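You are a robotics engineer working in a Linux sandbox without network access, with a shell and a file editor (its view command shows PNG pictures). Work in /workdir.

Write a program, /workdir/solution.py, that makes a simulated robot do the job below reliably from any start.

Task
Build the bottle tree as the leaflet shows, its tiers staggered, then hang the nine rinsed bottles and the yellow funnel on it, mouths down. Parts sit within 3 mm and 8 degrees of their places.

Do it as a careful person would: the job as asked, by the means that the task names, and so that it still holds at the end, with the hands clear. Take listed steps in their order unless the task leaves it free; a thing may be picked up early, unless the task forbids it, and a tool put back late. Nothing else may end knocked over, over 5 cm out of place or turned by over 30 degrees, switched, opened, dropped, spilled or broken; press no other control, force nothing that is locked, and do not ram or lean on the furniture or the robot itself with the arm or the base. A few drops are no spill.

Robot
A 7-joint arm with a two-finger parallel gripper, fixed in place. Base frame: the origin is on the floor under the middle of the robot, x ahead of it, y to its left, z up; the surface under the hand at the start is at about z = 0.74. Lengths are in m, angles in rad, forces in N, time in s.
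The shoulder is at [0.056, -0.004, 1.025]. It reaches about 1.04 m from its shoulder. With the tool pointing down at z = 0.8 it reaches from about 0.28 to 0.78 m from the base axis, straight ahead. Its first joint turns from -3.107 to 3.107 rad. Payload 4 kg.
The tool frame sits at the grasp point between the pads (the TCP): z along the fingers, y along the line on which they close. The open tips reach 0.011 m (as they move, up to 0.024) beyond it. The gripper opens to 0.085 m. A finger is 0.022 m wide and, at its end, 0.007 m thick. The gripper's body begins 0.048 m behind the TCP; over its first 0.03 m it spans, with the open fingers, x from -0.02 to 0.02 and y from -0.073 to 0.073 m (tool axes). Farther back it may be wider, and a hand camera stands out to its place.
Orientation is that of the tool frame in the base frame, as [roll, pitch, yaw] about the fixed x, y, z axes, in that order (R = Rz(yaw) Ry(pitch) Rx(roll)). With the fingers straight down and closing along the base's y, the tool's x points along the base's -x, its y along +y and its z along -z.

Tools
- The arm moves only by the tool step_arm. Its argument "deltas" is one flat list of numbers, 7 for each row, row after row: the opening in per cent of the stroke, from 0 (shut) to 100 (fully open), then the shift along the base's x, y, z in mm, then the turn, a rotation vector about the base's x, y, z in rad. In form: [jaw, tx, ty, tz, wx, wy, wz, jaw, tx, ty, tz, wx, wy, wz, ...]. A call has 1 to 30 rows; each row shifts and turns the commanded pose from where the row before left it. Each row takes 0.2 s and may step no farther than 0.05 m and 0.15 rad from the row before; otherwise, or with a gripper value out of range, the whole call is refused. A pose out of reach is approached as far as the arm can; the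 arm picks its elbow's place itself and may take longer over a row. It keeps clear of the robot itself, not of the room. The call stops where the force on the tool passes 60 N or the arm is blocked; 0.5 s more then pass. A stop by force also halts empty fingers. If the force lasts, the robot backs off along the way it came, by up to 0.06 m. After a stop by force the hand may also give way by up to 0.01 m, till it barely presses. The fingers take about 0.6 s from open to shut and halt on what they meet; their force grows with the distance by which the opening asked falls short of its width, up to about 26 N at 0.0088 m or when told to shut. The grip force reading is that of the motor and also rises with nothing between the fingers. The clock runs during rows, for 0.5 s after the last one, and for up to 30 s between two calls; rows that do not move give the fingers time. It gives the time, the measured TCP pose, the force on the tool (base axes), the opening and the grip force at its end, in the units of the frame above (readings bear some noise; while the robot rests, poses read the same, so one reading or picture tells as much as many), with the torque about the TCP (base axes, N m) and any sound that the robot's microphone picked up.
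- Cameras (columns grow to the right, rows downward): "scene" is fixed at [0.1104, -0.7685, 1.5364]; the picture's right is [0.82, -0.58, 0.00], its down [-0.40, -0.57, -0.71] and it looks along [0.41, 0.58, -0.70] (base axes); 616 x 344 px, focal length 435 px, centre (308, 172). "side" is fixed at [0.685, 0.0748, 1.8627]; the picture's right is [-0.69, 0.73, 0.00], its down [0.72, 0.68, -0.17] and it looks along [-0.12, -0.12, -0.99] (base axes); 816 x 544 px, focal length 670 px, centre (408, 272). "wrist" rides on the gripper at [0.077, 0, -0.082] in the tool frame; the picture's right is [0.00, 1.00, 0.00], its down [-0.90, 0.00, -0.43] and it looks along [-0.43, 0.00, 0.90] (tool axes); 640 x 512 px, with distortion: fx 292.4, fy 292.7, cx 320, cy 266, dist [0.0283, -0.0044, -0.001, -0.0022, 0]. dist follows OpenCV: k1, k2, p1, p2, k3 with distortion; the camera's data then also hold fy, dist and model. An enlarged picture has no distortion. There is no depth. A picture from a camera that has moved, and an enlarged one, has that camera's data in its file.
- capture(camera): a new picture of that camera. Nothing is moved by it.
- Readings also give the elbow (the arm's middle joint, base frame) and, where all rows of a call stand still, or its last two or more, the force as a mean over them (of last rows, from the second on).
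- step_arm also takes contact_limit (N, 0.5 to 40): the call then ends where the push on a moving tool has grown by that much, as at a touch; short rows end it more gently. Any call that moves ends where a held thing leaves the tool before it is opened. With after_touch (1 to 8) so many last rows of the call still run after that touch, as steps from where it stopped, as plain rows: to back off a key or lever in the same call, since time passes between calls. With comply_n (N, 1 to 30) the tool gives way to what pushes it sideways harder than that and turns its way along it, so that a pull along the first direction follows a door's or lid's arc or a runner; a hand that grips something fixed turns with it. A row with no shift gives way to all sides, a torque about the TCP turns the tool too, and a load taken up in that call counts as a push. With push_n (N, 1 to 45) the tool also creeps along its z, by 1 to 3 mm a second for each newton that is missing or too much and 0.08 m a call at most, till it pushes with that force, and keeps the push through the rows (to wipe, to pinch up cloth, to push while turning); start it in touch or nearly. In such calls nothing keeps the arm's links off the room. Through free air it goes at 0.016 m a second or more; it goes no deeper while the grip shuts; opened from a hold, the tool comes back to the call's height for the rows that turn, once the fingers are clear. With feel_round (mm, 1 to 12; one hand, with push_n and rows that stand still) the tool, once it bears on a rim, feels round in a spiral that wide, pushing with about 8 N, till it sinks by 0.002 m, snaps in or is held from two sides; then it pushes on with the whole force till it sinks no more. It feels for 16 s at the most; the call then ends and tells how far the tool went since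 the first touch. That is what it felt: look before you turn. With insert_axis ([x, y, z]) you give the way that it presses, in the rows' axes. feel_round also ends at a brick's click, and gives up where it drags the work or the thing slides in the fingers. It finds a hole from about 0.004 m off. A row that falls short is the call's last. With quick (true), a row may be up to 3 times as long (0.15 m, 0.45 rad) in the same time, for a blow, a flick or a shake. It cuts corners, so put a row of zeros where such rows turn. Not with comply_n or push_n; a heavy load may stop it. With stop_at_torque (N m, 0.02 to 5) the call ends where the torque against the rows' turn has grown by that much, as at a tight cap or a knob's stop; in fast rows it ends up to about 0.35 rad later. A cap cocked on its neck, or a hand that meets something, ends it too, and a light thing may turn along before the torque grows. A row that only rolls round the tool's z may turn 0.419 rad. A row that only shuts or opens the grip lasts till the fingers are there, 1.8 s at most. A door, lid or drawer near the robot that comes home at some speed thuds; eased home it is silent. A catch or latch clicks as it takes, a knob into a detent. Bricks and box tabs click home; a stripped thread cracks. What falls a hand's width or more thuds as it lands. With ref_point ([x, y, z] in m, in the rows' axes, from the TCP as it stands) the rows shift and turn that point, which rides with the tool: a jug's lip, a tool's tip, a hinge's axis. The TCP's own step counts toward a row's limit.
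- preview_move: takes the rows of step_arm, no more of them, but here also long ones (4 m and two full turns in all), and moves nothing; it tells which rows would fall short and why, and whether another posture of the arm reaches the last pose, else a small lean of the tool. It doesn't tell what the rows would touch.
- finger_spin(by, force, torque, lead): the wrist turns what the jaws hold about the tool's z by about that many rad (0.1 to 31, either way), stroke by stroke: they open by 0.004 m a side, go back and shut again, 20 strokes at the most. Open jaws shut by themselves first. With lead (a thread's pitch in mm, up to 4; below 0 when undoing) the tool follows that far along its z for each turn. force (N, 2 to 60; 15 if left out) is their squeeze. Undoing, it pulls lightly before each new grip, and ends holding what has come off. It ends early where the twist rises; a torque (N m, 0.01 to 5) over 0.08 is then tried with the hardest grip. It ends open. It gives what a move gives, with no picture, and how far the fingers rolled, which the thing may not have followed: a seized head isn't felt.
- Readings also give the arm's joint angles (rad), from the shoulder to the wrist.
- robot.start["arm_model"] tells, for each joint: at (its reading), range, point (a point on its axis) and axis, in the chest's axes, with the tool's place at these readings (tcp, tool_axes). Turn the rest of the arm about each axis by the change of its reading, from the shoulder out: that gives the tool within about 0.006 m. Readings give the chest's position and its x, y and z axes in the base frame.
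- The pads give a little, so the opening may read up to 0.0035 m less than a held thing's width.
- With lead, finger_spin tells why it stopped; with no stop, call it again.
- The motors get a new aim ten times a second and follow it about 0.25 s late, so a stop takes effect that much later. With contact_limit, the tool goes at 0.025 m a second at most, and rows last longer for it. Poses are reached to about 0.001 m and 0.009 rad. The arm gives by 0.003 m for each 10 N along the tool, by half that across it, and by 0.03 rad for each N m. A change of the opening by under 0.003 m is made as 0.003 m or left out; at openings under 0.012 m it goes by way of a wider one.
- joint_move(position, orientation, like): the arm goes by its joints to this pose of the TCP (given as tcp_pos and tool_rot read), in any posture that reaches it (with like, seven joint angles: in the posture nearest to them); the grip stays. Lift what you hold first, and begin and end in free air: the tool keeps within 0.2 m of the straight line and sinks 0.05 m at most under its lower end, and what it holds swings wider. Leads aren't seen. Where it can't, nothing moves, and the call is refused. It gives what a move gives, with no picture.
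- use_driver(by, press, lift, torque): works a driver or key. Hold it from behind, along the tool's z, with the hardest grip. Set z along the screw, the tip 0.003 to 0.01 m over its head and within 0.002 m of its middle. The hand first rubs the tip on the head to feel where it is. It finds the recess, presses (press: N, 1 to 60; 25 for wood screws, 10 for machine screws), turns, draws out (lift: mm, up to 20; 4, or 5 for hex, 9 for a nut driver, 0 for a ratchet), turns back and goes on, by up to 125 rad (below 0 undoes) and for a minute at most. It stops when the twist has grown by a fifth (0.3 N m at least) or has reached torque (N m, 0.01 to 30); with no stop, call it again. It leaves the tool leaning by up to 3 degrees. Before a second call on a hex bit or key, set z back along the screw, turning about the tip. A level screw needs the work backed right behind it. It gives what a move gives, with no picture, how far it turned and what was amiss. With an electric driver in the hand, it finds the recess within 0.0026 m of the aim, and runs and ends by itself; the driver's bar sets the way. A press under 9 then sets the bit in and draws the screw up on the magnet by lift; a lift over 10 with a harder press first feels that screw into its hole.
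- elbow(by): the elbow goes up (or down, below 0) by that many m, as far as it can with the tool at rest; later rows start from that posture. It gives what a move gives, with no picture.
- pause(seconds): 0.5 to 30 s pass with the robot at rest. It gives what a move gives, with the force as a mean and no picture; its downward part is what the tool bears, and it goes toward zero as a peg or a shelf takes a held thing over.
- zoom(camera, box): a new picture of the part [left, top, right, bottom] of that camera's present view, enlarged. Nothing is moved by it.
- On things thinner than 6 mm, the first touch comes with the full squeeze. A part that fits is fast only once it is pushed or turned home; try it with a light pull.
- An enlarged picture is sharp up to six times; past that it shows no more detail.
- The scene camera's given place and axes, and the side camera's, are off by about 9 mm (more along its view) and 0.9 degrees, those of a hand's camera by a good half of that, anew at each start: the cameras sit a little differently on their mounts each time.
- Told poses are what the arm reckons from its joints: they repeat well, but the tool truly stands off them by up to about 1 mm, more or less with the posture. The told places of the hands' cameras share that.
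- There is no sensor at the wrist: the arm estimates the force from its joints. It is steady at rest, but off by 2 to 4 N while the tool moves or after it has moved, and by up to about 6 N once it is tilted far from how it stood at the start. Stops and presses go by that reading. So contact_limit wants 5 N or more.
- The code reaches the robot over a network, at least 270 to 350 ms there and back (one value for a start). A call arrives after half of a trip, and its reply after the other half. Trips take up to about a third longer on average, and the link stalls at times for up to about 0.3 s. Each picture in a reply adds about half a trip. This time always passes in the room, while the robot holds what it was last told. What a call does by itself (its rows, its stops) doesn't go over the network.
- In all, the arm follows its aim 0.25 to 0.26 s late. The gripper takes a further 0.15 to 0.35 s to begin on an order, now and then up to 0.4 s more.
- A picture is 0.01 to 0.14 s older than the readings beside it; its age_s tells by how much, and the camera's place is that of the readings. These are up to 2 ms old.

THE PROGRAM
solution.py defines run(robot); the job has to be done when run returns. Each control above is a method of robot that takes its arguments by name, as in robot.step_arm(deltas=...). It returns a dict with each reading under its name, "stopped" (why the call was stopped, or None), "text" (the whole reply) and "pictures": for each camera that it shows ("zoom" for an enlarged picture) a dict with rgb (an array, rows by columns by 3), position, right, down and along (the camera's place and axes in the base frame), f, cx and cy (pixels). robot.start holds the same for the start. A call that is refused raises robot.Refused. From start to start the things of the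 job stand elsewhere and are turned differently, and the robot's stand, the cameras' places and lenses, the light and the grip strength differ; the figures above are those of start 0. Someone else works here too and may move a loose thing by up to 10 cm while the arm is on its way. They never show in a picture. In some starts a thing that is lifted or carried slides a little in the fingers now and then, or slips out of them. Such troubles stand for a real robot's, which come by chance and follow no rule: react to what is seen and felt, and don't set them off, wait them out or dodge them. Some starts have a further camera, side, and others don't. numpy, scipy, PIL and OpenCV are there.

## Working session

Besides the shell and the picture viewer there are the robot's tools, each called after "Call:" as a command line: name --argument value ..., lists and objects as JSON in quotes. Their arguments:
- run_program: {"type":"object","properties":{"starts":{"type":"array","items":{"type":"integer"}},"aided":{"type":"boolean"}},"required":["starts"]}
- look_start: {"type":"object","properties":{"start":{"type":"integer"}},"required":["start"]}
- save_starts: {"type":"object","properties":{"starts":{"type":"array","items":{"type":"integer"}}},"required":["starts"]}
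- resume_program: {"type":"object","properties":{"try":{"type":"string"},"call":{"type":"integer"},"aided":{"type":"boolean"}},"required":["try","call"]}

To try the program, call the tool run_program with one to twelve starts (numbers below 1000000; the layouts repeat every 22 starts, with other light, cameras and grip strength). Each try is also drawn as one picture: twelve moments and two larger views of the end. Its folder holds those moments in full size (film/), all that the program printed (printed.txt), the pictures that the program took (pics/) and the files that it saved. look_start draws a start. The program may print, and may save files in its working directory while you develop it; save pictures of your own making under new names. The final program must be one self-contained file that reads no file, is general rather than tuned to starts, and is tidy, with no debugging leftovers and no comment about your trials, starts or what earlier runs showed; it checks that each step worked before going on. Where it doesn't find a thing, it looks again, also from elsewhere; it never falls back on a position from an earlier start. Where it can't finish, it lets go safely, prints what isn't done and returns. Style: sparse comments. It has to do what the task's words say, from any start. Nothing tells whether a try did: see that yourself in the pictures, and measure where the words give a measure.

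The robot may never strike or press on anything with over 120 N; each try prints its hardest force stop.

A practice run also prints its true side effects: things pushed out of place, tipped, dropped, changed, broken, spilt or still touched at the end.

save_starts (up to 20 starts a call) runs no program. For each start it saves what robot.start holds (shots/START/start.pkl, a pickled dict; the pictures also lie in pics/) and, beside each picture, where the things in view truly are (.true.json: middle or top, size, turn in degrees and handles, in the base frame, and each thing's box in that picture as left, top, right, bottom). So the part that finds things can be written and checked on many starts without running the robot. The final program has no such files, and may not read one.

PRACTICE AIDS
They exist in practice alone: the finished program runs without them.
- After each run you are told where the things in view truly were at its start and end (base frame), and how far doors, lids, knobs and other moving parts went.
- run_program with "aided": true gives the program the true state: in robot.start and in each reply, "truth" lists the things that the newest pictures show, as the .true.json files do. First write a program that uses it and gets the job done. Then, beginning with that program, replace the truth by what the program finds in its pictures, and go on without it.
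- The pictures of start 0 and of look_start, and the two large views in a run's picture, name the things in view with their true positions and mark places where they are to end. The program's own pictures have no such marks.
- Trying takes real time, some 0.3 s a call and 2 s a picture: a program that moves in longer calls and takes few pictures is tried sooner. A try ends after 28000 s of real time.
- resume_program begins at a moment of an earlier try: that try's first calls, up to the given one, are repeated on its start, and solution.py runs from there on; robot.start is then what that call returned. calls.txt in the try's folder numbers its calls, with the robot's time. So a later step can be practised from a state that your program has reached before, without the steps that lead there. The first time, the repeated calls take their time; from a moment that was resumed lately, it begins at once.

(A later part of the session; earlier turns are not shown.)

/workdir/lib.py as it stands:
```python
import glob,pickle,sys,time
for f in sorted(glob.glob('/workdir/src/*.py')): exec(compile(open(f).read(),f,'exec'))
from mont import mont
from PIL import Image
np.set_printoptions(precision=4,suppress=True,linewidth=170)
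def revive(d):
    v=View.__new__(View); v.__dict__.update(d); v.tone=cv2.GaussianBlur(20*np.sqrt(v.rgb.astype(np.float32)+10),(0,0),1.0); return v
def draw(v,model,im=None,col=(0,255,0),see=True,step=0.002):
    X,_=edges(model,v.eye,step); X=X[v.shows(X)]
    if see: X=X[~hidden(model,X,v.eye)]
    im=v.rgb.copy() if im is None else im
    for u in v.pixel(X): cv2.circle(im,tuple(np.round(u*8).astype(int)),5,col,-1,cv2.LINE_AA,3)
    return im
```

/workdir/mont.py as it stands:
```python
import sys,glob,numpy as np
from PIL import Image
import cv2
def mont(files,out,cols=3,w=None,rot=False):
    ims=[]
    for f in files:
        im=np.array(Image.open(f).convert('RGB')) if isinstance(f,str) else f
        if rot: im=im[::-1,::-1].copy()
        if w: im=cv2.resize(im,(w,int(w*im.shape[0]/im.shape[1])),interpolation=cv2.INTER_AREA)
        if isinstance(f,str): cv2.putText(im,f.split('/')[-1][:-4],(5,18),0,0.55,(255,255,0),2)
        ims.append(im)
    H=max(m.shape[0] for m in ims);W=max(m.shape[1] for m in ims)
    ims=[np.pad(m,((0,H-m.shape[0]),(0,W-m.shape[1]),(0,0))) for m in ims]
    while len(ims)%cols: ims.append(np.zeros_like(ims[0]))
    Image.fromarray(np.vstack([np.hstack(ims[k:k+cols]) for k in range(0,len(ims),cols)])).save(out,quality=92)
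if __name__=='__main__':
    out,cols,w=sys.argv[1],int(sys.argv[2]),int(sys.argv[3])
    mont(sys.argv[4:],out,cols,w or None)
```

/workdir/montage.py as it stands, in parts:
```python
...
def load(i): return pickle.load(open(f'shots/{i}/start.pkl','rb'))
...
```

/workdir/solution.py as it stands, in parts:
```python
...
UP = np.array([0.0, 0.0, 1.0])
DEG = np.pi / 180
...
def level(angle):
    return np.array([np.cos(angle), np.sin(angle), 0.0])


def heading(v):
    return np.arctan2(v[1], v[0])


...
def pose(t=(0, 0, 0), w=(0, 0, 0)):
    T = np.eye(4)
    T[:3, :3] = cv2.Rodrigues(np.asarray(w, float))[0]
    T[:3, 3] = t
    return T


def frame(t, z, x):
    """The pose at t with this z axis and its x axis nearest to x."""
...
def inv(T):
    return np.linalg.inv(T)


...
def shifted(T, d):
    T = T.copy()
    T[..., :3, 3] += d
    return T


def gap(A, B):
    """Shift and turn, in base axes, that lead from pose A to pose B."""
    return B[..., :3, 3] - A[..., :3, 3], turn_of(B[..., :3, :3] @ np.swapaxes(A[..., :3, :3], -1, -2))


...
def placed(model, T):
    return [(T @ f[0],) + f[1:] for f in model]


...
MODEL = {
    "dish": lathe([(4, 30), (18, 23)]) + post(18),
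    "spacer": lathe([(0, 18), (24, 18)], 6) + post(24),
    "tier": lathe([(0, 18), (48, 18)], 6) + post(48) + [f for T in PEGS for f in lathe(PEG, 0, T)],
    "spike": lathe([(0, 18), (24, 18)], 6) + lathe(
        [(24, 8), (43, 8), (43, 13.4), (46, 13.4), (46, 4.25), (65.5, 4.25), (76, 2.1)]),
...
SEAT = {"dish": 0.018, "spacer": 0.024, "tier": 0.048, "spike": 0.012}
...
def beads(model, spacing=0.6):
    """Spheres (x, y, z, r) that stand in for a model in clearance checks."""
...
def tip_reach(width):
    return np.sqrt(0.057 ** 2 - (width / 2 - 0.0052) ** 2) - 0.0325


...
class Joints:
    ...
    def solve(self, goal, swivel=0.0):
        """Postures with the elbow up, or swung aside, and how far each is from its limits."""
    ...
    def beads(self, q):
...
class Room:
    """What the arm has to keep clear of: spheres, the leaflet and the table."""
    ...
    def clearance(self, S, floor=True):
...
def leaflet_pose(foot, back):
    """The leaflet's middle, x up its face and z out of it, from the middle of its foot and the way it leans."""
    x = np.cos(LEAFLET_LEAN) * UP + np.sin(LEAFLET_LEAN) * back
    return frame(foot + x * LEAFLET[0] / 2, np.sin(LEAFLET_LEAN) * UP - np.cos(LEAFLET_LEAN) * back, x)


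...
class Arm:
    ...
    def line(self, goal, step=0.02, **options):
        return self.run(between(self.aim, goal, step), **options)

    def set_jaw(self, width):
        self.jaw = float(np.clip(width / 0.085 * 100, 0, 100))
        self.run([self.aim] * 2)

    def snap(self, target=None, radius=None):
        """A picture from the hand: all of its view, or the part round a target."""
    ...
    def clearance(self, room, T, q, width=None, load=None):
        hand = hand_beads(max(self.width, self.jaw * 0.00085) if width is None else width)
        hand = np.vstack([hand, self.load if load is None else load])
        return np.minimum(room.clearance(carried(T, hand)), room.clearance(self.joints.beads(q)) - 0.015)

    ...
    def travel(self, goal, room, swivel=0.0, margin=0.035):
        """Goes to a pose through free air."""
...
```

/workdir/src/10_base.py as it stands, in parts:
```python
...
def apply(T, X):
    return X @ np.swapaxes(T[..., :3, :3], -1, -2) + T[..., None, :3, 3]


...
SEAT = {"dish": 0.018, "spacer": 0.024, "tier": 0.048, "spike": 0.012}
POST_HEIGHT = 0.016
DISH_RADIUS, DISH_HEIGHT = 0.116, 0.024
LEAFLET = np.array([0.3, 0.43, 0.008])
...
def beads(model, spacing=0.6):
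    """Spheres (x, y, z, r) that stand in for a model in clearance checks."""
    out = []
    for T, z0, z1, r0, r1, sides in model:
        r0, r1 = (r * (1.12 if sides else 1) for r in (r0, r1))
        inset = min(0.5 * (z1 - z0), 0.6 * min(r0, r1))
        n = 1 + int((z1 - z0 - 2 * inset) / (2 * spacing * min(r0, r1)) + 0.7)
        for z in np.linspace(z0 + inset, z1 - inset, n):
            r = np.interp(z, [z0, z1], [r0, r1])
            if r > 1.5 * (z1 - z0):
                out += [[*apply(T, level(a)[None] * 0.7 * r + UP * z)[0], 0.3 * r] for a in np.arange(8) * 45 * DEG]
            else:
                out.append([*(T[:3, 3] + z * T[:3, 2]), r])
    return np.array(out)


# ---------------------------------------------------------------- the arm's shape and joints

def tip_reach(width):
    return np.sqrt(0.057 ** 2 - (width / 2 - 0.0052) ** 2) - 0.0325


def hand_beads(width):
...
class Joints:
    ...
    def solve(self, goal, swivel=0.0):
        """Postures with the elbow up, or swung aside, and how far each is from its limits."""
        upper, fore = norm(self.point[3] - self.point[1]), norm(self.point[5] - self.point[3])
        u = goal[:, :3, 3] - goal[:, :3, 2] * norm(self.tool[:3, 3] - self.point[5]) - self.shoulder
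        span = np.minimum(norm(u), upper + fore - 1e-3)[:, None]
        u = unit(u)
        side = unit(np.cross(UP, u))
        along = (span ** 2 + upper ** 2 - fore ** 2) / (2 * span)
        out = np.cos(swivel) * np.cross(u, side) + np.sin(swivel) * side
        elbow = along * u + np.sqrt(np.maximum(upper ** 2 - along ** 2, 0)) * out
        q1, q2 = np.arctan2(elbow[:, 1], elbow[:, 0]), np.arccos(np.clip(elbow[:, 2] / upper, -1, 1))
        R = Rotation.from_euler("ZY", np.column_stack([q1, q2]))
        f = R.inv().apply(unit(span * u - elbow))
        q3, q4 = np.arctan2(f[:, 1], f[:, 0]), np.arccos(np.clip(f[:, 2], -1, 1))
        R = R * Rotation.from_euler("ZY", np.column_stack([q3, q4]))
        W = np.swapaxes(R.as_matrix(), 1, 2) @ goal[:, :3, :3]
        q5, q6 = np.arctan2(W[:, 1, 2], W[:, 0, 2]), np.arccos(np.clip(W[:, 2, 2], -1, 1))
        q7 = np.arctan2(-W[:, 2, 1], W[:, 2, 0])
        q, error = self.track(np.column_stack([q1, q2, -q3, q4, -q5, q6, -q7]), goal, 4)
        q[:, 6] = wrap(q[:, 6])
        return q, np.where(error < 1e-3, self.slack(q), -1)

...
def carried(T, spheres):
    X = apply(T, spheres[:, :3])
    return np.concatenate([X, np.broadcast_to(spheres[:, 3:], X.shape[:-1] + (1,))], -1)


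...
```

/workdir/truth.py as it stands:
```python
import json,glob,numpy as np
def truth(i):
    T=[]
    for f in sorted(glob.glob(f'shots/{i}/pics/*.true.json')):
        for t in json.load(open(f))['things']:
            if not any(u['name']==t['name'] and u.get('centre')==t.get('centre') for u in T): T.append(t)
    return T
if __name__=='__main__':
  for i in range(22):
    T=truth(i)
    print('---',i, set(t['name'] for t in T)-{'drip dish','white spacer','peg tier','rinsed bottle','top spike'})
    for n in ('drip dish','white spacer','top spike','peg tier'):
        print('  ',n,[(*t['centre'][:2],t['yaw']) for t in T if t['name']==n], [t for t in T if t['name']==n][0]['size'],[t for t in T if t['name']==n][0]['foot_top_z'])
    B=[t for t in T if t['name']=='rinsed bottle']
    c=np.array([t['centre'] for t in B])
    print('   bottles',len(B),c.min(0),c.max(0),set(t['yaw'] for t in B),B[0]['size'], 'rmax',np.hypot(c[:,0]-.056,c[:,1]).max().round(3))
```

View /workdir/pics/a.jpg

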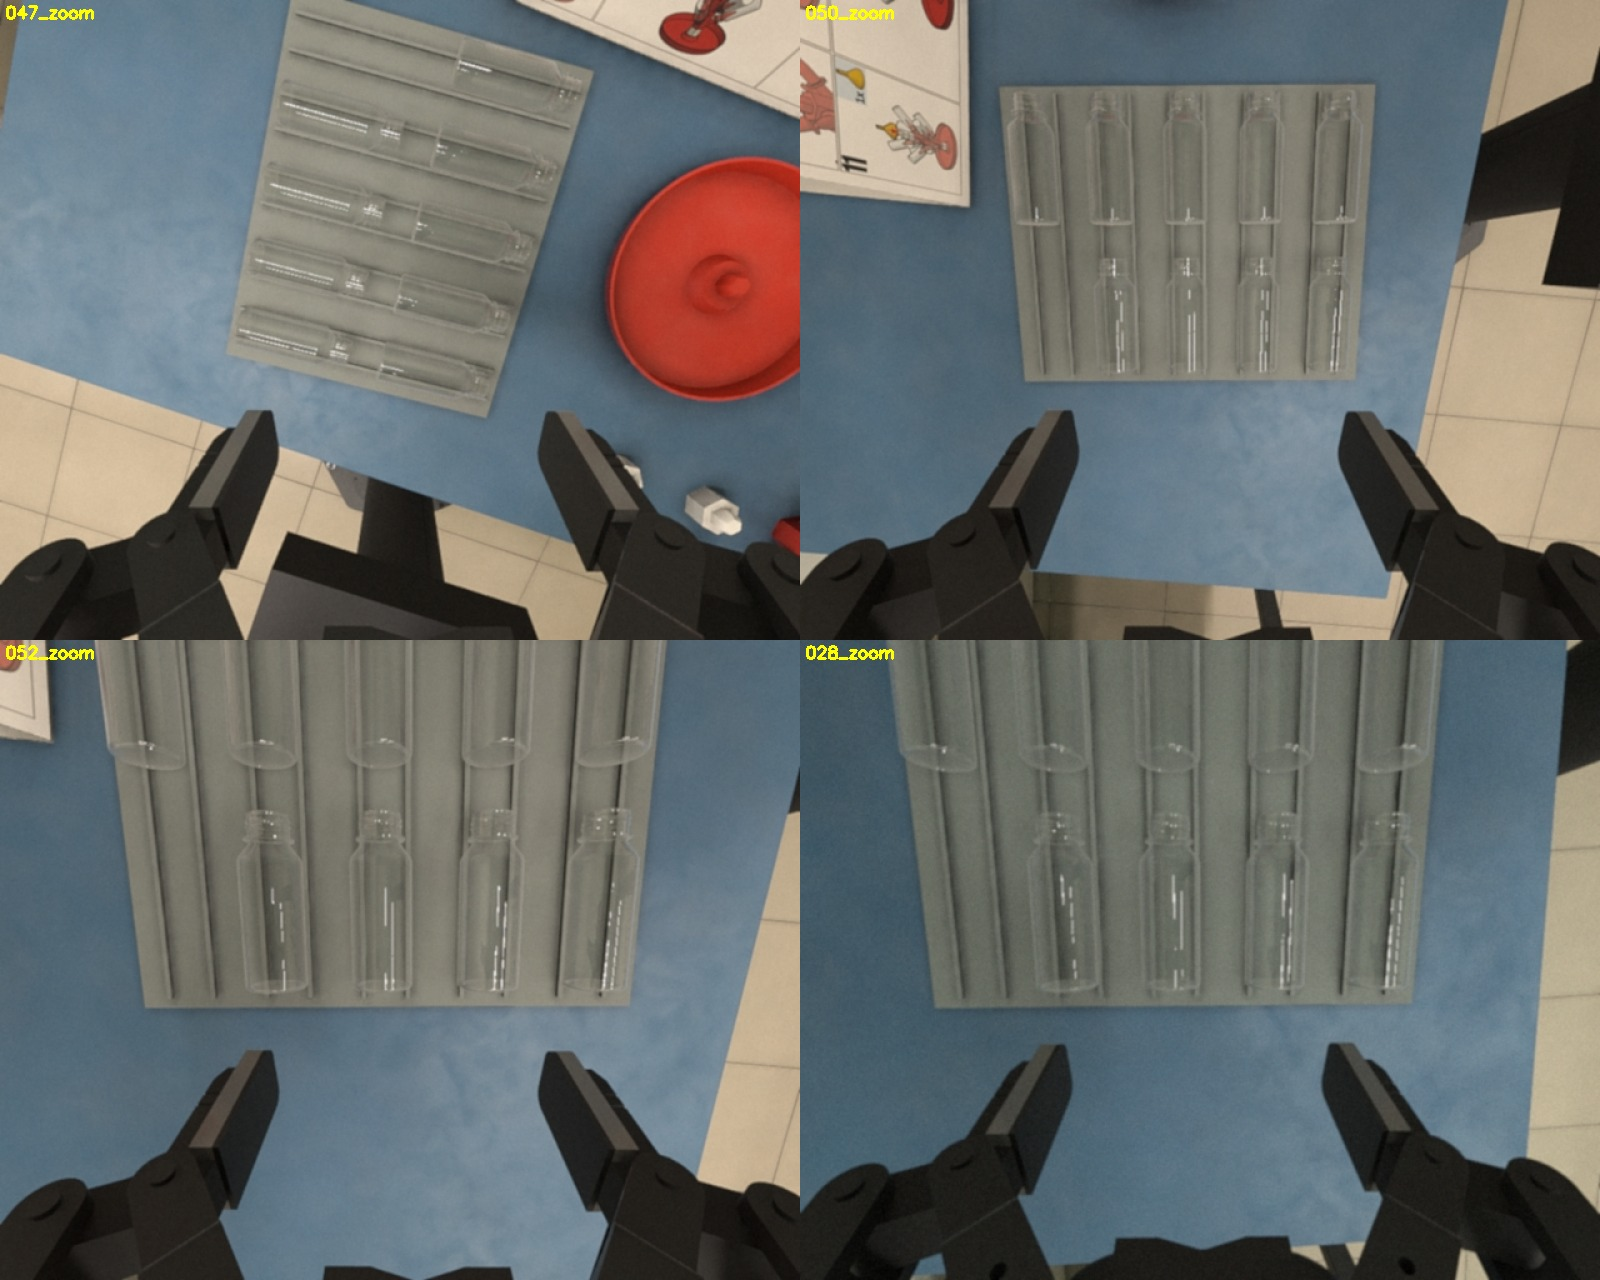

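```bash
cd /workdir && cat t_hang.py | head -70; python3 - <<'E'
import pickle
D=pickle.load(open('runs/007_start0/views.pkl','rb'))
for t in D['truth'][:8]: print(t)
E
cat runs/007_start0/printed.txt | head -20
```

```text
exec(open('src/10_base.py').read())
import pickle,sys,time
from truth import truth
np.set_printoptions(precision=2,suppress=True,linewidth=170)
def grasp(a,s):
    # tool in the bottle frame (z from mouth to base, x = up at pickup)
    z=np.array([-np.sin(a),0,-np.cos(a)]); return frame([0,0,s],z,[np.cos(a),0,-np.sin(a)])
K=Joints(pickle.load(open('shots/0/start.pkl','rb')))
print({k:len(beads(m)) for k,m in MODEL.items()},len(hand_beads(.05)))
for dist,lf in ((0.69,0.15),(0.6,0.14),(0.52,0.16)):
  dish=np.array([dist,-0.1,0.74])
  for tier in range(3):
    for az in np.arange(0,181,30)*DEG:
        tiers=[pose(dish+UP*(0.042+0.048*k),UP*(az+(k-tier)*60*DEG)) for k in range(3)]
        M=[f for T in tiers for f in placed(MODEL['tier'],T)]+placed(MODEL['spacer'],pose(dish+UP*.186))+placed(MODEL['spike'],pose(dish+UP*.21))
        for k in range(tier+1):
            for j in range(3):
                if (k,j)!=(tier,0): M+=placed(MODEL['bottle'],tiers[k]@PEGS[j]@pose(UP*COLLAR))
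        room=Room(0.74+0.03,[beads(M)],leaflet_pose(dish+[lf,0.05,0],level(0)))
        C=[(a,s,phi) for a in (35,45,55,65) for s in (0.07,0.085) for phi in range(-180,180,15)]
        T=np.array([tiers[tier]@PEGS[0]@pose(UP*COLLAR,UP*(phi+180)*DEG)@grasp(a*DEG,s) for a,s,phi in C])
        ax=(tiers[tier]@PEGS[0])[:3,2]
        T2=shifted(T,ax*0.065); T3=shifted(T,-T[:,:3,2]*0.045)
        best=np.full(len(C),-9.)
        cl=np.minimum.reduce([room.clearance(carried(t,hand_beads(0.055))) for t in (T,T2,T3)])
        sw=np.zeros(len(C))
        for swv in (0,):
            q,s1=K.solve(T,swv); q2,s2=K.solve(T2,swv); q3,s3=K.solve(T3,swv)
            sl=np.minimum.reduce([s1,s2,s3]); cl2=np.minimum(cl,room.clearance(K.beads(q))-0.02)
            sc=np.minimum(cl2/0.02,sl/0.2)
        out=''
        for a in (35,45,55,65):
            i=max([k for k in range(len(C)) if C[k][0]==a],key=lambda k:sc[k]); out+=f' | {C[i]} c{cl2[i]*1000:.0f} s{sl[i]:.2f}'
        print(dist,tier,round(az/DEG),out)
{'name': 'drip dish', 'centre': [0.63, -0.112, 0.757], 'size': [0.232, 0.232, 0.034], 'yaw': 18.0, 'tilt': 0, 'foot_top_z': [0.74, 0.774]}
{'name': 'white spacer', 'centre': [0.408, -0.217, 0.76], 'size': [0.036, 0.042, 0.04], 'yaw': 111.0, 'tilt': 0, 'foot_top_z': [0.74, 0.78]}
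{'name': 'peg tier', 'centre': [0.411, -0.343, 0.776], 'size': [0.11, 0.126, 0.072], 'yaw': -89.0, 'tilt': 0, 'foot_top_z': [0.74, 0.812]}
{'name': 'rinsed bottle', 'centre': [0.452, 0.126, 0.763], 'size': [0.039, 0.039, 0.108], 'yaw': -175.0, 'tilt': 90, 'foot_top_z': [0.742, 0.785]}
{'name': 'rinsed bottle', 'centre': [0.439, 0.265, 0.763], 'size': [0.039, 0.039, 0.108], 'yaw': -175.0, 'tilt': 90, 'foot_top_z': [0.742, 0.785]}
{'name': 'rinsed bottle', 'centre': [0.521, 0.132, 0.763], 'size': [0.039, 0.039, 0.108], 'yaw': -175.0, 'tilt': 90, 'foot_top_z': [0.742, 0.785]}
{'name': 'peg tier', 'centre': [0.522, -0.519, 0.776], 'size': [0.11, 0.126, 0.072], 'yaw': -94.0, 'tilt': 0, 'foot_top_z': [0.74, 0.812]}
{'name': 'rinsed bottle', 'centre': [0.507, 0.272, 0.763], 'size': [0.039, 0.039, 0.108], 'yaw': -175.0, 'tilt': 90, 'foot_top_z': [0.742, 0.785]}
dish [ 0.65004237 -0.12630668  0.76      ]
time_s: 12.2 [ 0.342  0.054 -0.079  1.386  0.017  1.459 -0.063] [ 0.0001  0.0001 -0.     -0.0011 -0.0014 -0.0003]
time_s: 15.3 [-0.016  0.035  0.227  1.408 -0.021  1.452  0.051] [ 0.0004 -0.0002  0.0003  0.0002  0.0031 -0.    ]
time_s: 18.6 [-0.384  0.08   0.539  1.365 -0.082  1.468  0.178] [ 0.0003  0.0004  0.0001  0.0006 -0.0045 -0.003 ]
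time_s: 22.2 [ 0.049  0.094  0.305  2.059 -0.108  0.52   0.14 ] [ 0.0001  0.      0.0006  0.0013 -0.001  -0.0012]
time_s: 26.4 [-0.494  0.513 -0.052  1.621 -0.281  0.833  1.749] [0.0004 0.0002 0.0007 0.0021 0.0011 0.004 ]
time_s: 32.9 [ 0.487  0.367  0.717  1.461 -0.154  1.182 -1.295] [-0.0004  0.0005 -0.0008 -0.0007 -0.0009  0.0019]
time_s: 40.7 [-0.094  0.536 -0.005  1.4    0.138  1.042 -2.752] [ 0.0003 -0.0001 -0.0004  0.0003 -0.0032 -0.0015]
[0. 0. 0. 0. 0. 0.]
[0. 0. 0. 0. 0. 0.]
[0.     0.0001 0.     0.     0.     0.    ]
[0.     0.0001 0.     0.     0.     0.    ]
[ 0.0009 -0.0005  0.0002 -0.0004  0.0009 -0.001 ]
[ 0.0009 -0.0004  0.0001 -0.0004  0.0009 -0.001 ]
[ 0.0009 -0.0004  0.0001 -0.0004  0.0009  0.001 ]
[ 0.0023 -0.0001  0.0001 -0.0004  0.0009  0.001 ]
[ 0.0022 -0.0002  0.     -0.0004  0.0009  0.001 ]
[ 0.0022 -0.0002  0.     -0.0004  0.0009 -0.001 ]
[ 0.0022 -0.0002  0.     -0.0004  0.0009  0.001 ]
[ 0.0022 -0.0002  0.     -0.0004  0.0009  0.001 ]
```

```bash
cd /workdir && cat > dev/e5.py <<'E'

import pickle
np.set_printoptions(precision=4,suppress=True,linewidth=170)
NAMES={'drip dish':'dish','white spacer':'spacer','peg tier':'tier','top spike':'spike','rinsed bottle':'bottle'}
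GRIP={'spacer':(0.0255,0.02),'tier':(0.0495,0.02),'spike':(0.009,0.036),'funnel':(0.052,0.015)}
def true_parts(truth):
    out=[]
    for t in truth:
        k=NAMES.get(t['name']); c=np.array(t['centre']); y=t['yaw']*DEG
        if k=='bottle':
            d=level(y+np.pi/2); out.append((k,frame(c+d*0.054+[0,0,0.0005],-d,UP)))
        elif k:
            if k=='tier': c=c-0.0165*level(y)
            out.append((k,pose([c[0],c[1],0.74],UP*y)))
    return out
def log(arm,tag):
    print(tag,arm.T[:3,3],'F',arm.force,'w',arm.width,arm.stopped,[l for l in arm.text.split('\n') if 'ound' in l or 'lick' in l])
def run(robot):
    arm=Arm(robot); shots={}
    parts=true_parts(robot.start['truth'])
    dish=[T for k,T in parts if k=='dish'][0]
    parts.append(('funnel',pose([0.703,-0.531,0.74])))
    leaf=leaflet_pose(dish[:3,3]+0.17*level(5*DEG),level(5*DEG))
    def room(skip=None): return Room(0.74,[beads(placed(MODEL[k],T)) for k,T in parts if T is not skip],leaf)
    z=SEAT['dish']; used=[]; tiers=0
    for kind in ('spacer','tier','tier','tier','spacer','spike'):
        P=[T for k,T in parts if k==kind and not any(T is u for u in used)][0]
        tip,w=GRIP[kind]; opening=w+0.02
        C=np.array([frame(P[:3,3]+UP*(tip+tip_reach(w)),-UP,level(heading(P[:3,0])+90*DEG+k*60*DEG)) for k in range(6)])
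        q,sl=arm.joints.solve(C); r=room(P); r.table=0.7
        sc=np.minimum(arm.clearance(r,C,q,opening)/0.02,sl/0.2).clip(None,1)-0.05*np.abs(q[:,6])
        G=C[sc.argmax()]
        arm.jaw=opening/0.00085
        arm.travel(shifted(G,0.07*UP),room())
        arm.line(shifted(G,0.015*UP)); arm.line(G,contact_limit=10); log(arm,kind+' down')
        arm.set_jaw(0); log(arm,'shut')
        H=inv(G)@P
        arm.line(shifted(G,0.07*UP))
        parts=[p for p in parts if p[1] is not P]; arm.load=beads(placed(MODEL[kind],H))
        yaws=np.arange(3)*120+60*tiers if kind=='tier' else np.arange(6)*60
        goals=np.array([dish@pose(UP*z,UP*y*DEG) for y in yaws]); C=goals@inv(H)
        q,sl=arm.joints.solve(C)
        sc=np.minimum(arm.clearance(Room(0.7,[],leaf),C,q)/0.04,sl/0.2).clip(None,1)-0.05*np.abs(q[:,6])
        G=C[sc.argmax()]; goal=goals[sc.argmax()]
        side=G[:3,0]
        arm.travel(shifted(G,0.045*UP-0.045*side),room())
        v=arm.snap(); shots[len(shots)]=(kind,'hover',v.__dict__|{'tone':None},arm.T,H)
        arm.line(shifted(G,0.025*UP)); 
        arm.line(shifted(G,-0.002*UP),0.005,contact_limit=8); log(arm,'touch'); print('   off',gap(G,arm.T)[0]*1000)
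        for n in (8,15,25):
            arm.run([arm.aim]*6,push_n=n); log(arm,f'push{n}'); print('   off',gap(G,arm.T)[0]*1000)
        arm.aim=arm.T
        arm.set_jaw(opening); arm.load=np.zeros((0,4))
        arm.line(shifted(arm.aim,0.07*UP-0*side)); 
        v=arm.snap(); shots[len(shots)]=(kind,'after',v.__dict__|{'tone':None},arm.T,goal)
        parts.append((kind,goal)); used.append(goal); z+=SEAT[kind]; tiers+=kind=='tier'
    print(arm.text)
    pickle.dump(shots,open('views.pkl','wb'))
E
cat src/*.py dev/e5.py > solution.py
```

```text
(no output)
```

Call:
run_program --starts '[0]' --aided true

```text
start 0: the program crashed; ended at 89 s after 46 calls; force stops 0; side effects: none; picture: runs/008_start0/film.png
truly, at the start (base frame, m): drip dish middle [0.63, -0.112, 0.757], turned 18.0 degrees; white spacer middle [0.408, -0.217, 0.76], turned 111.0 degrees; peg tier middle [0.411, -0.343, 0.776], turned -89.0 degrees; rinsed bottle middle [0.452, 0.126, 0.763], turned -175.0 degrees; rinsed bottle middle [0.439, 0.265, 0.763], turned -175.0 degrees; rinsed bottle middle [0.521, 0.132, 0.763], turned -175.0 degrees; peg tier middle [0.522, -0.519, 0.776], turned -94.0 degrees; rinsed bottle middle [0.507, 0.272, 0.763], turned -175.0 degrees; rinsed bottle middle [0.589, 0.139, 0.763], turned -175.0 degrees; rinsed bottle middle [0.576, 0.278, 0.763], turned -175.0 degrees; peg tier middle [0.72, -0.378, 0.776], turned 119.0 degrees; rinsed bottle middle [0.658, 0.145, 0.763], turned -175.0 degrees; rinsed bottle middle [0.645, 0.285, 0.763], turned -175.0 degrees; rinsed bottle middle [0.727, 0.152, 0.763], turned -175.0 degrees; white spacer middle [0.41, -0.103, 0.76], turned 65.0 degrees; top spike middle [0.337, -0.22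, 0.778], turned 126.0 degrees
truly, at the end (base frame, m): drip dish middle [0.63, -0.112, 0.757], turned 18.0 degrees; white spacer middle [0.63, -0.112, 0.778], turned 138.0 degrees; peg tier middle [0.647, -0.107, 0.818], turned 18.0 degrees; rinsed bottle middle [0.452, 0.126, 0.763], turned -175.0 degrees; rinsed bottle middle [0.439, 0.265, 0.763], turned -175.0 degrees; rinsed bottle middle [0.521, 0.132, 0.763], turned -175.0 degrees; peg tier middle [0.643, -0.124, 0.865], turned -42.0 degrees; rinsed bottle middle [0.507, 0.272, 0.763], turned -175.0 degrees; rinsed bottle middle [0.589, 0.139, 0.763], turned -175.0 degrees; rinsed bottle middle [0.576, 0.278, 0.763], turned -175.0 degrees; peg tier middle [0.72, -0.378, 0.776], turned 119.0 degrees; rinsed bottle middle [0.658, 0.145, 0.763], turned -175.0 degrees; rinsed bottle middle [0.645, 0.285, 0.763], turned -175.0 degrees; rinsed bottle middle [0.727, 0.152, 0.763], turned -175.0 degrees; white spacer middle [0.41, -0.103, 0.76], turned 65.0 degrees; top spike middle [0.337, -0.22, 0.778], turned 126.0 degrees
spacer down [ 0.4074 -0.2176  0.7898] F [-1.7  1.1 -0.1] w 0.0405 None []
shut [ 0.4074 -0.2176  0.7899] F [-1.7  1.1  0. ] w 0.02 None []
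touch [ 0.6301 -0.112   0.8078] F [-1.8  1.   3.2] w 0.02 None []
   off [ 0.1    -0.      0.0025]
push8 [ 0.6301 -0.112   0.8078] F [-3.2  1.5  7.7] w 0.02 None []
   off [ 0.1    -0.      0.0025]
push15 [ 0.63   -0.112   0.8078] F [-5.2  2.1 14. ] w 0.02 None []
   off [ 0.     -0.      0.0025]
push25 [ 0.6303 -0.1119  0.8067] F [-8.4  2.5 24.2] w 0.02 None []
   off [ 0.3     0.1    -1.0975]
tier down [ 0.4107 -0.3268  0.8135] F [-0.3 -0.2  0. ] w 0.04 None []
shut [ 0.4108 -0.3268  0.8138] F [-0.3 -0.2  0.3] w 0.02 None []
touch [ 0.6308 -0.1114  0.8557] F [-2.2  0.6  5.4] w 0.02 None []
   off [ 0.8     0.6    -0.0975]
push8 [ 0.6308 -0.1114  0.8557] F [-1.9  1.2  6.6] w 0.02 None []
   off [ 0.8     0.6    -0.0975]
push15 [ 0.631  -0.1114  0.8557] F [-4.1  1.4 14.2] w 0.02 None []
   off [ 1.      0.6    -0.0975]
push25 [ 0.6319 -0.1113  0.8556] F [-6.3  1.1 24.3] w 0.02 None []
   off [ 1.9     0.7    -0.1975]
tier down [ 0.523  -0.5022  0.8136] F [ 1.   0.8 -0.7] w 0.04 None []
shut [ 0.523  -0.5021  0.8139] F [ 1.   0.9 -0.5] w 0.02 None []
touch [ 0.6307 -0.1119  0.9026] F [ 0.4 -2.6  2. ] w 0.02 None []
   off [ 0.7     0.1    -1.1975]
push8 [ 0.6308 -0.1118  0.9026] F [-0.3 -3.   7.9] w 0.02 None []
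   off [ 0.8     0.2    -1.1975]
push15 [ 0.6314 -0.1115  0.9027] F [-0.9 -3.1 14.8] w 0.02 None []
   off [ 1.4     0.5    -1.0975]
push25 [ 0.6328 -0.1118  0.9019] F [-1.2 -2.3 23.8] w 0.02 None []
   off [ 2.8     0.2    -1.8975]
Traceback (most recent call last):
  File "solution.py", line 726, in run
    arm.travel(shifted(G,0.07*UP),room())
    ~~~~~~~~~~^^^^^^^^^^^^^^^^^^^^^^^^^^^
  File "solution.py", line 634, in travel
    raise Trouble("a pose is out of reach")
<run_path>.Trouble: a pose is out of reach
```

```bash
cd /workdir && python3 mont.py pics/a.jpg 3 600 runs/008_start0/pics/*zoom.png; tail -30 runs/008_start0/calls.txt | cut -c1-150
```

```text
17 34.5 s step_arm
18 36.0 s step_arm
19 37.4 s step_arm
20 39.0 s step_arm
21 40.7 s step_arm
22 45.2 s step_arm
23 45.5 s zoom
24 47.1 s step_arm
25 49.1 s step_arm
26 51.1 s step_arm
27 53.2 s step_arm
28 55.2 s step_arm
29 57.3 s step_arm
30 58.9 s step_arm
31 59.2 s zoom
32 64.5 s step_arm
33 65.9 s step_arm
34 67.3 s step_arm
35 69.2 s step_arm
36 70.8 s step_arm
37 74.7 s step_arm
38 75.0 s zoom
39 76.6 s step_arm
40 78.6 s step_arm
41 80.7 s step_arm
42 82.7 s step_arm
43 84.7 s step_arm
44 86.8 s step_arm
45 88.5 s step_arm
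46 88.8 s zoom
```

View /workdir/pics/a.jpg

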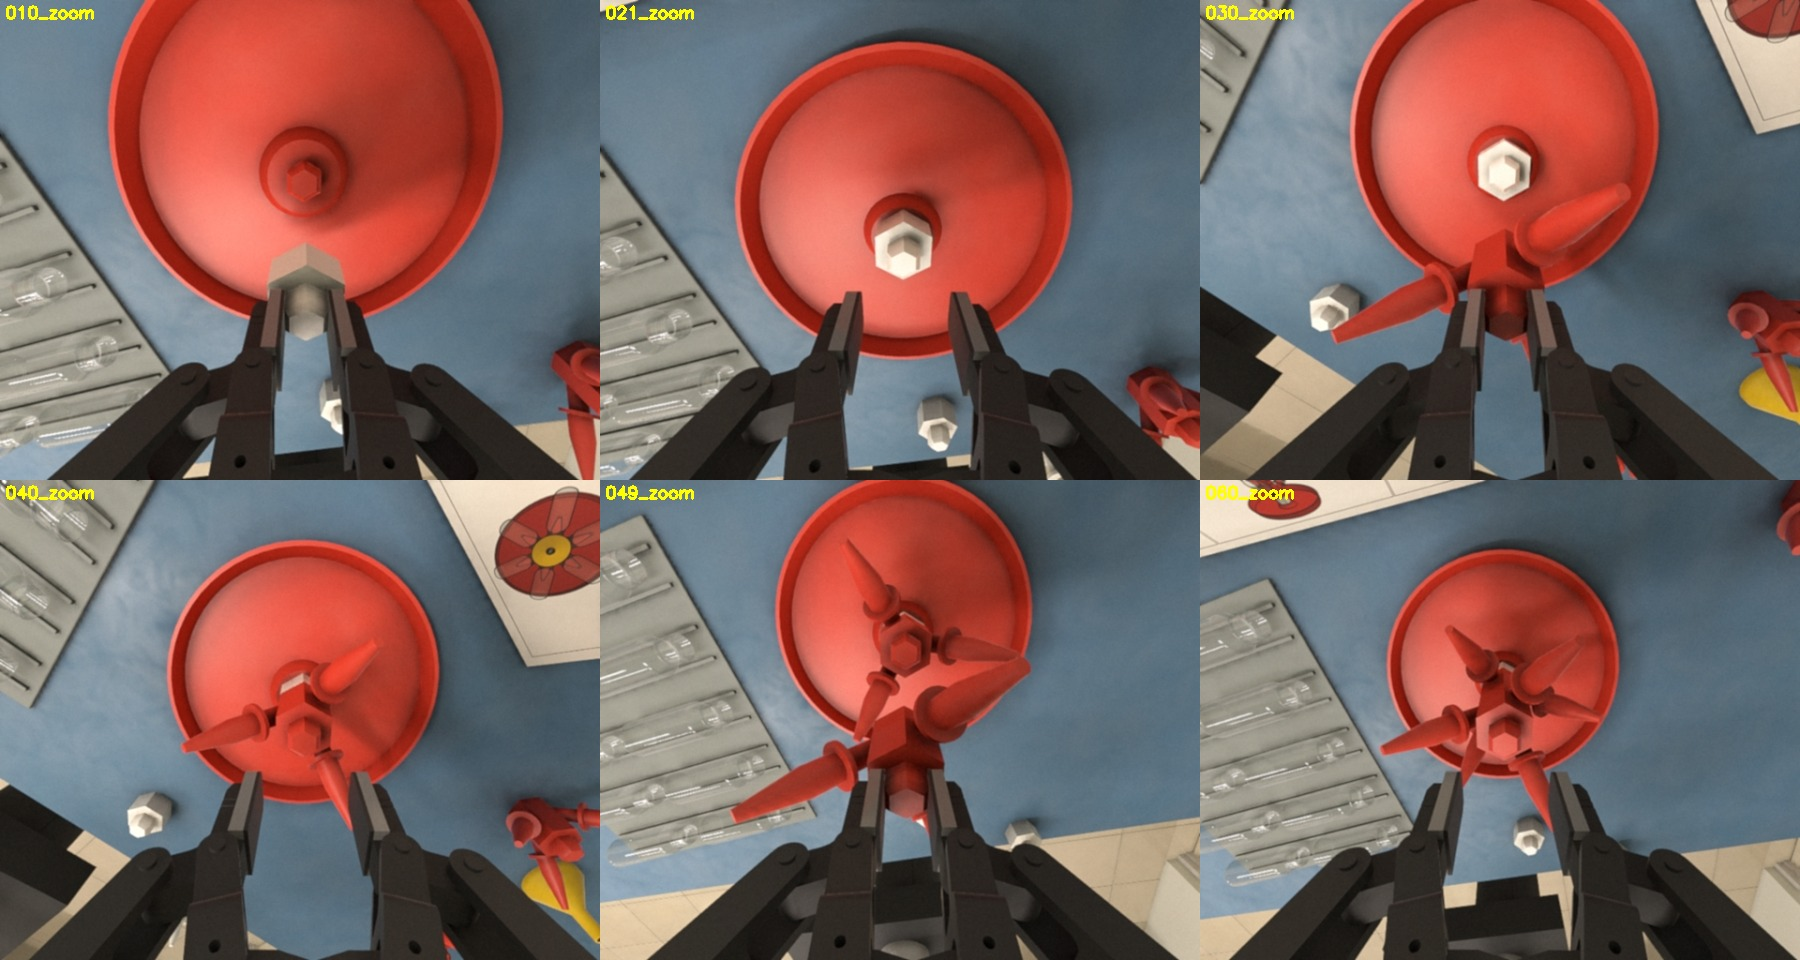

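```bash
cd /workdir && python3 - <<'E'
import re
s=open('src/10_base.py').read()
s=s.replace('''        q1, q2 = np.arctan2(elbow[:, 1], elbow[:, 0]), np.arccos(np.clip(elbow[:, 2] / upper, -1, 1))
''','''        sign = np.where((elbow * u)[:, :2].sum(1) < 0, -1, 1)
        q1 = np.arctan2(sign * elbow[:, 1], sign * elbow[:, 0])
        q2 = sign * np.arccos(np.clip(elbow[:, 2] / upper, -1, 1))
''')
s=s.replace("DISH_RADIUS, DISH_HEIGHT = 0.116, 0.024","DISH_RADIUS, DISH_HEIGHT = 0.116, 0.022")
open('src/10_base.py','w').write(s)
E
cat > src/40_plan.py <<'E'


# ---------------------------------------------------------------- planning

class Part:
    def __init__(self, kind, T):
        self.kind, self.T = kind, T

    @property
    def model(self):
        return placed(MODEL[self.kind], self.T)

    @property
    def beads(self):
        return carried(self.T, BEADS[self.kind])

    @property
    def middle(self):
        return self.T[:3, 3] + MIDDLE[self.kind] * self.T[:3, 2]


def grips(kind):
    """Ways to hold a part: the tool's poses in its frame, and how little each is liked."""
    width, out, costs = GRIP_WIDTH[kind], [], []
    if kind == "bottle":
        for tilt in (45, 55, 65, 80, 95):
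            for along in (0.062, 0.074, 0.086):
                T = pose(UP * along, [0, (180 + tilt) * DEG, 0]) @ pose(w=UP * np.pi)
                out.append(T @ pose(UP * (0.009 - tip_reach(width))))
                costs.append(abs(tilt - 55) / 150 + abs(along - 0.074) * 4)
        return np.array(out), np.array(costs)
    for yaw in np.arange(0, 360, 30 if kind == "funnel" else 60):
        for tilt in (0, -15, 15, -30, 30, -45, 45):
            t = tilt * DEG
            T = pose(w=UP * (yaw + 90) * DEG) @ pose(UP * GRIP_HEIGHT[kind], [0, np.pi + t, 0])
            corner, kept = 0.011 * np.sign(t), 0.007 * tilt / 45
            out.append(T @ pose([-kept, 0, -tip_reach(width) - (corner - kept) * np.tan(t)]))
            costs.append(abs(tilt) / 120)
    return np.array(out), np.array(costs)


def backed(T, distance):
    return shifted(T, -distance * T[..., :3, 2])
E
cat >> src/10_base.py <<'E'
E
python3 - <<'E'
s=open('/workdir/src/10_base.py').read()
s=s.replace('''POST_HEIGHT = 0.016
''','''MIDDLE = {"dish": 0.02, "spacer": 0.017, "tier": 0.036, "spike": 0.025, "funnel": 0.022, "bottle": 0.054}
GRIP_WIDTH = {"spacer": 0.02, "tier": 0.02, "spike": 0.036, "funnel": 0.015, "bottle": 0.039}
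GRIP_HEIGHT = {"spacer": 0.0258, "tier": 0.0498, "spike": 0.009, "funnel": 0.05}
POST_HEIGHT = 0.016
''')
s=s.replace('''    return np.array(out)


# ---------------------------------------------------------------- the arm's shape''','''    return np.array(out)


BEADS = {kind: beads(model) for kind, model in MODEL.items()}
BEADS["dish"] = np.vstack([BEADS["dish"], [[*level(a) * (DISH_RADIUS - 0.012) + 0.011 * UP, 0.013]
                                            for a in np.arange(0, 360, 9) * DEG]])


# ---------------------------------------------------------------- the arm's shape''')
open('/workdir/src/10_base.py','w').write(s)
E
cd /workdir && cat > t1.py <<'E'
exec(open('lib.py').read())
for k in ('tier','bottle'):
    G,c=grips(k)
    for T in G[:7]:
        w=GRIP_WIDTH[k]; P=apply(T,np.array([[x,0,tip_reach(w)] for x in (-.011,.011)]))
        print(k,'z',T[:3,2],'x',T[:3,0],'corners',(P*1000).round(1).tolist())
for i in range(22):
    S=pickle.load(open(f'shots/{i}/start.pkl','rb'))
    from truth import truth
    d=[t for t in truth(i) if t['name']=='drip dish'][0]['centre']
    print(i,round(heading(S['tcp_pos'])/DEG),round(heading(d)/DEG),end=' | ')
E
python3 t1.py
```

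```text
tier z [ 0.  0. -1.] x [-0. -1. -0.] corners [[0.0, 11.0, 49.8], [-0.0, -11.0, 49.8]]
tier z [ 0.      0.2588 -0.9659] x [-0.     -0.9659 -0.2588] corners [[0.0, 7.8, 54.3], [-0.0, -13.5, 48.6]]
tier z [-0.     -0.2588 -0.9659] x [-0.     -0.9659  0.2588] corners [[0.0, 13.5, 48.6], [-0.0, -7.8, 54.3]]
tier z [ 0.     0.5   -0.866] x [-0.    -0.866 -0.5  ] corners [[0.0, 3.7, 56.1], [-0.0, -15.4, 45.1]]
tier z [-0.    -0.5   -0.866] x [-0.    -0.866  0.5  ] corners [[0.0, 15.4, 45.1], [-0.0, -3.7, 56.1]]
tier z [ 0.      0.7071 -0.7071] x [-0.     -0.7071 -0.7071] corners [[0.0, 0.0, 55.5], [-0.0, -15.6, 39.9]]
tier z [-0.     -0.7071 -0.7071] x [-0.     -0.7071  0.7071] corners [[0.0, 15.6, 39.9], [-0.0, 0.0, 55.5]]
bottle z [-0.7071  0.     -0.7071] x [ 0.7071  0.     -0.7071] corners [[-14.1, -0.0, 63.4], [1.4, 0.0, 47.9]]
bottle z [-0.7071  0.     -0.7071] x [ 0.7071  0.     -0.7071] corners [[-14.1, -0.0, 75.4], [1.4, 0.0, 59.9]]
bottle z [-0.7071  0.     -0.7071] x [ 0.7071  0.     -0.7071] corners [[-14.1, -0.0, 87.4], [1.4, 0.0, 71.9]]
bottle z [-0.8192  0.     -0.5736] x [ 0.5736  0.     -0.8192] corners [[-13.7, -0.0, 65.8], [-1.1, 0.0, 47.8]]
bottle z [-0.8192  0.     -0.5736] x [ 0.5736  0.     -0.8192] corners [[-13.7, -0.0, 77.8], [-1.1, 0.0, 59.8]]
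bottle z [-0.8192  0.     -0.5736] x [ 0.5736  0.     -0.8192] corners [[-13.7, -0.0, 89.8], [-1.1, 0.0, 71.8]]
bottle z [-0.9063  0.     -0.4226] x [ 0.4226  0.     -0.9063] corners [[-12.8, -0.0, 68.2], [-3.5, 0.0, 48.2]]
0 5 -10 | 1 -20 -24 | 2 39 -7 | 3 -17 -15 | 4 -20 -14 | 5 -17 -9 | 6 73 36 | 7 0 -14 | 8 39 -6 | 9 -31 -13 | 10 -29 -8 | 11 36 -3 | 12 -17 -11 | 13 12 -14 | 14 21 -9 | 15 -6 -9 | 16 -11 -13 | 17 14 32 | 18 0 0 | 19 -12 -15 | 20 13 -14 | 21 44 -6 | 
```

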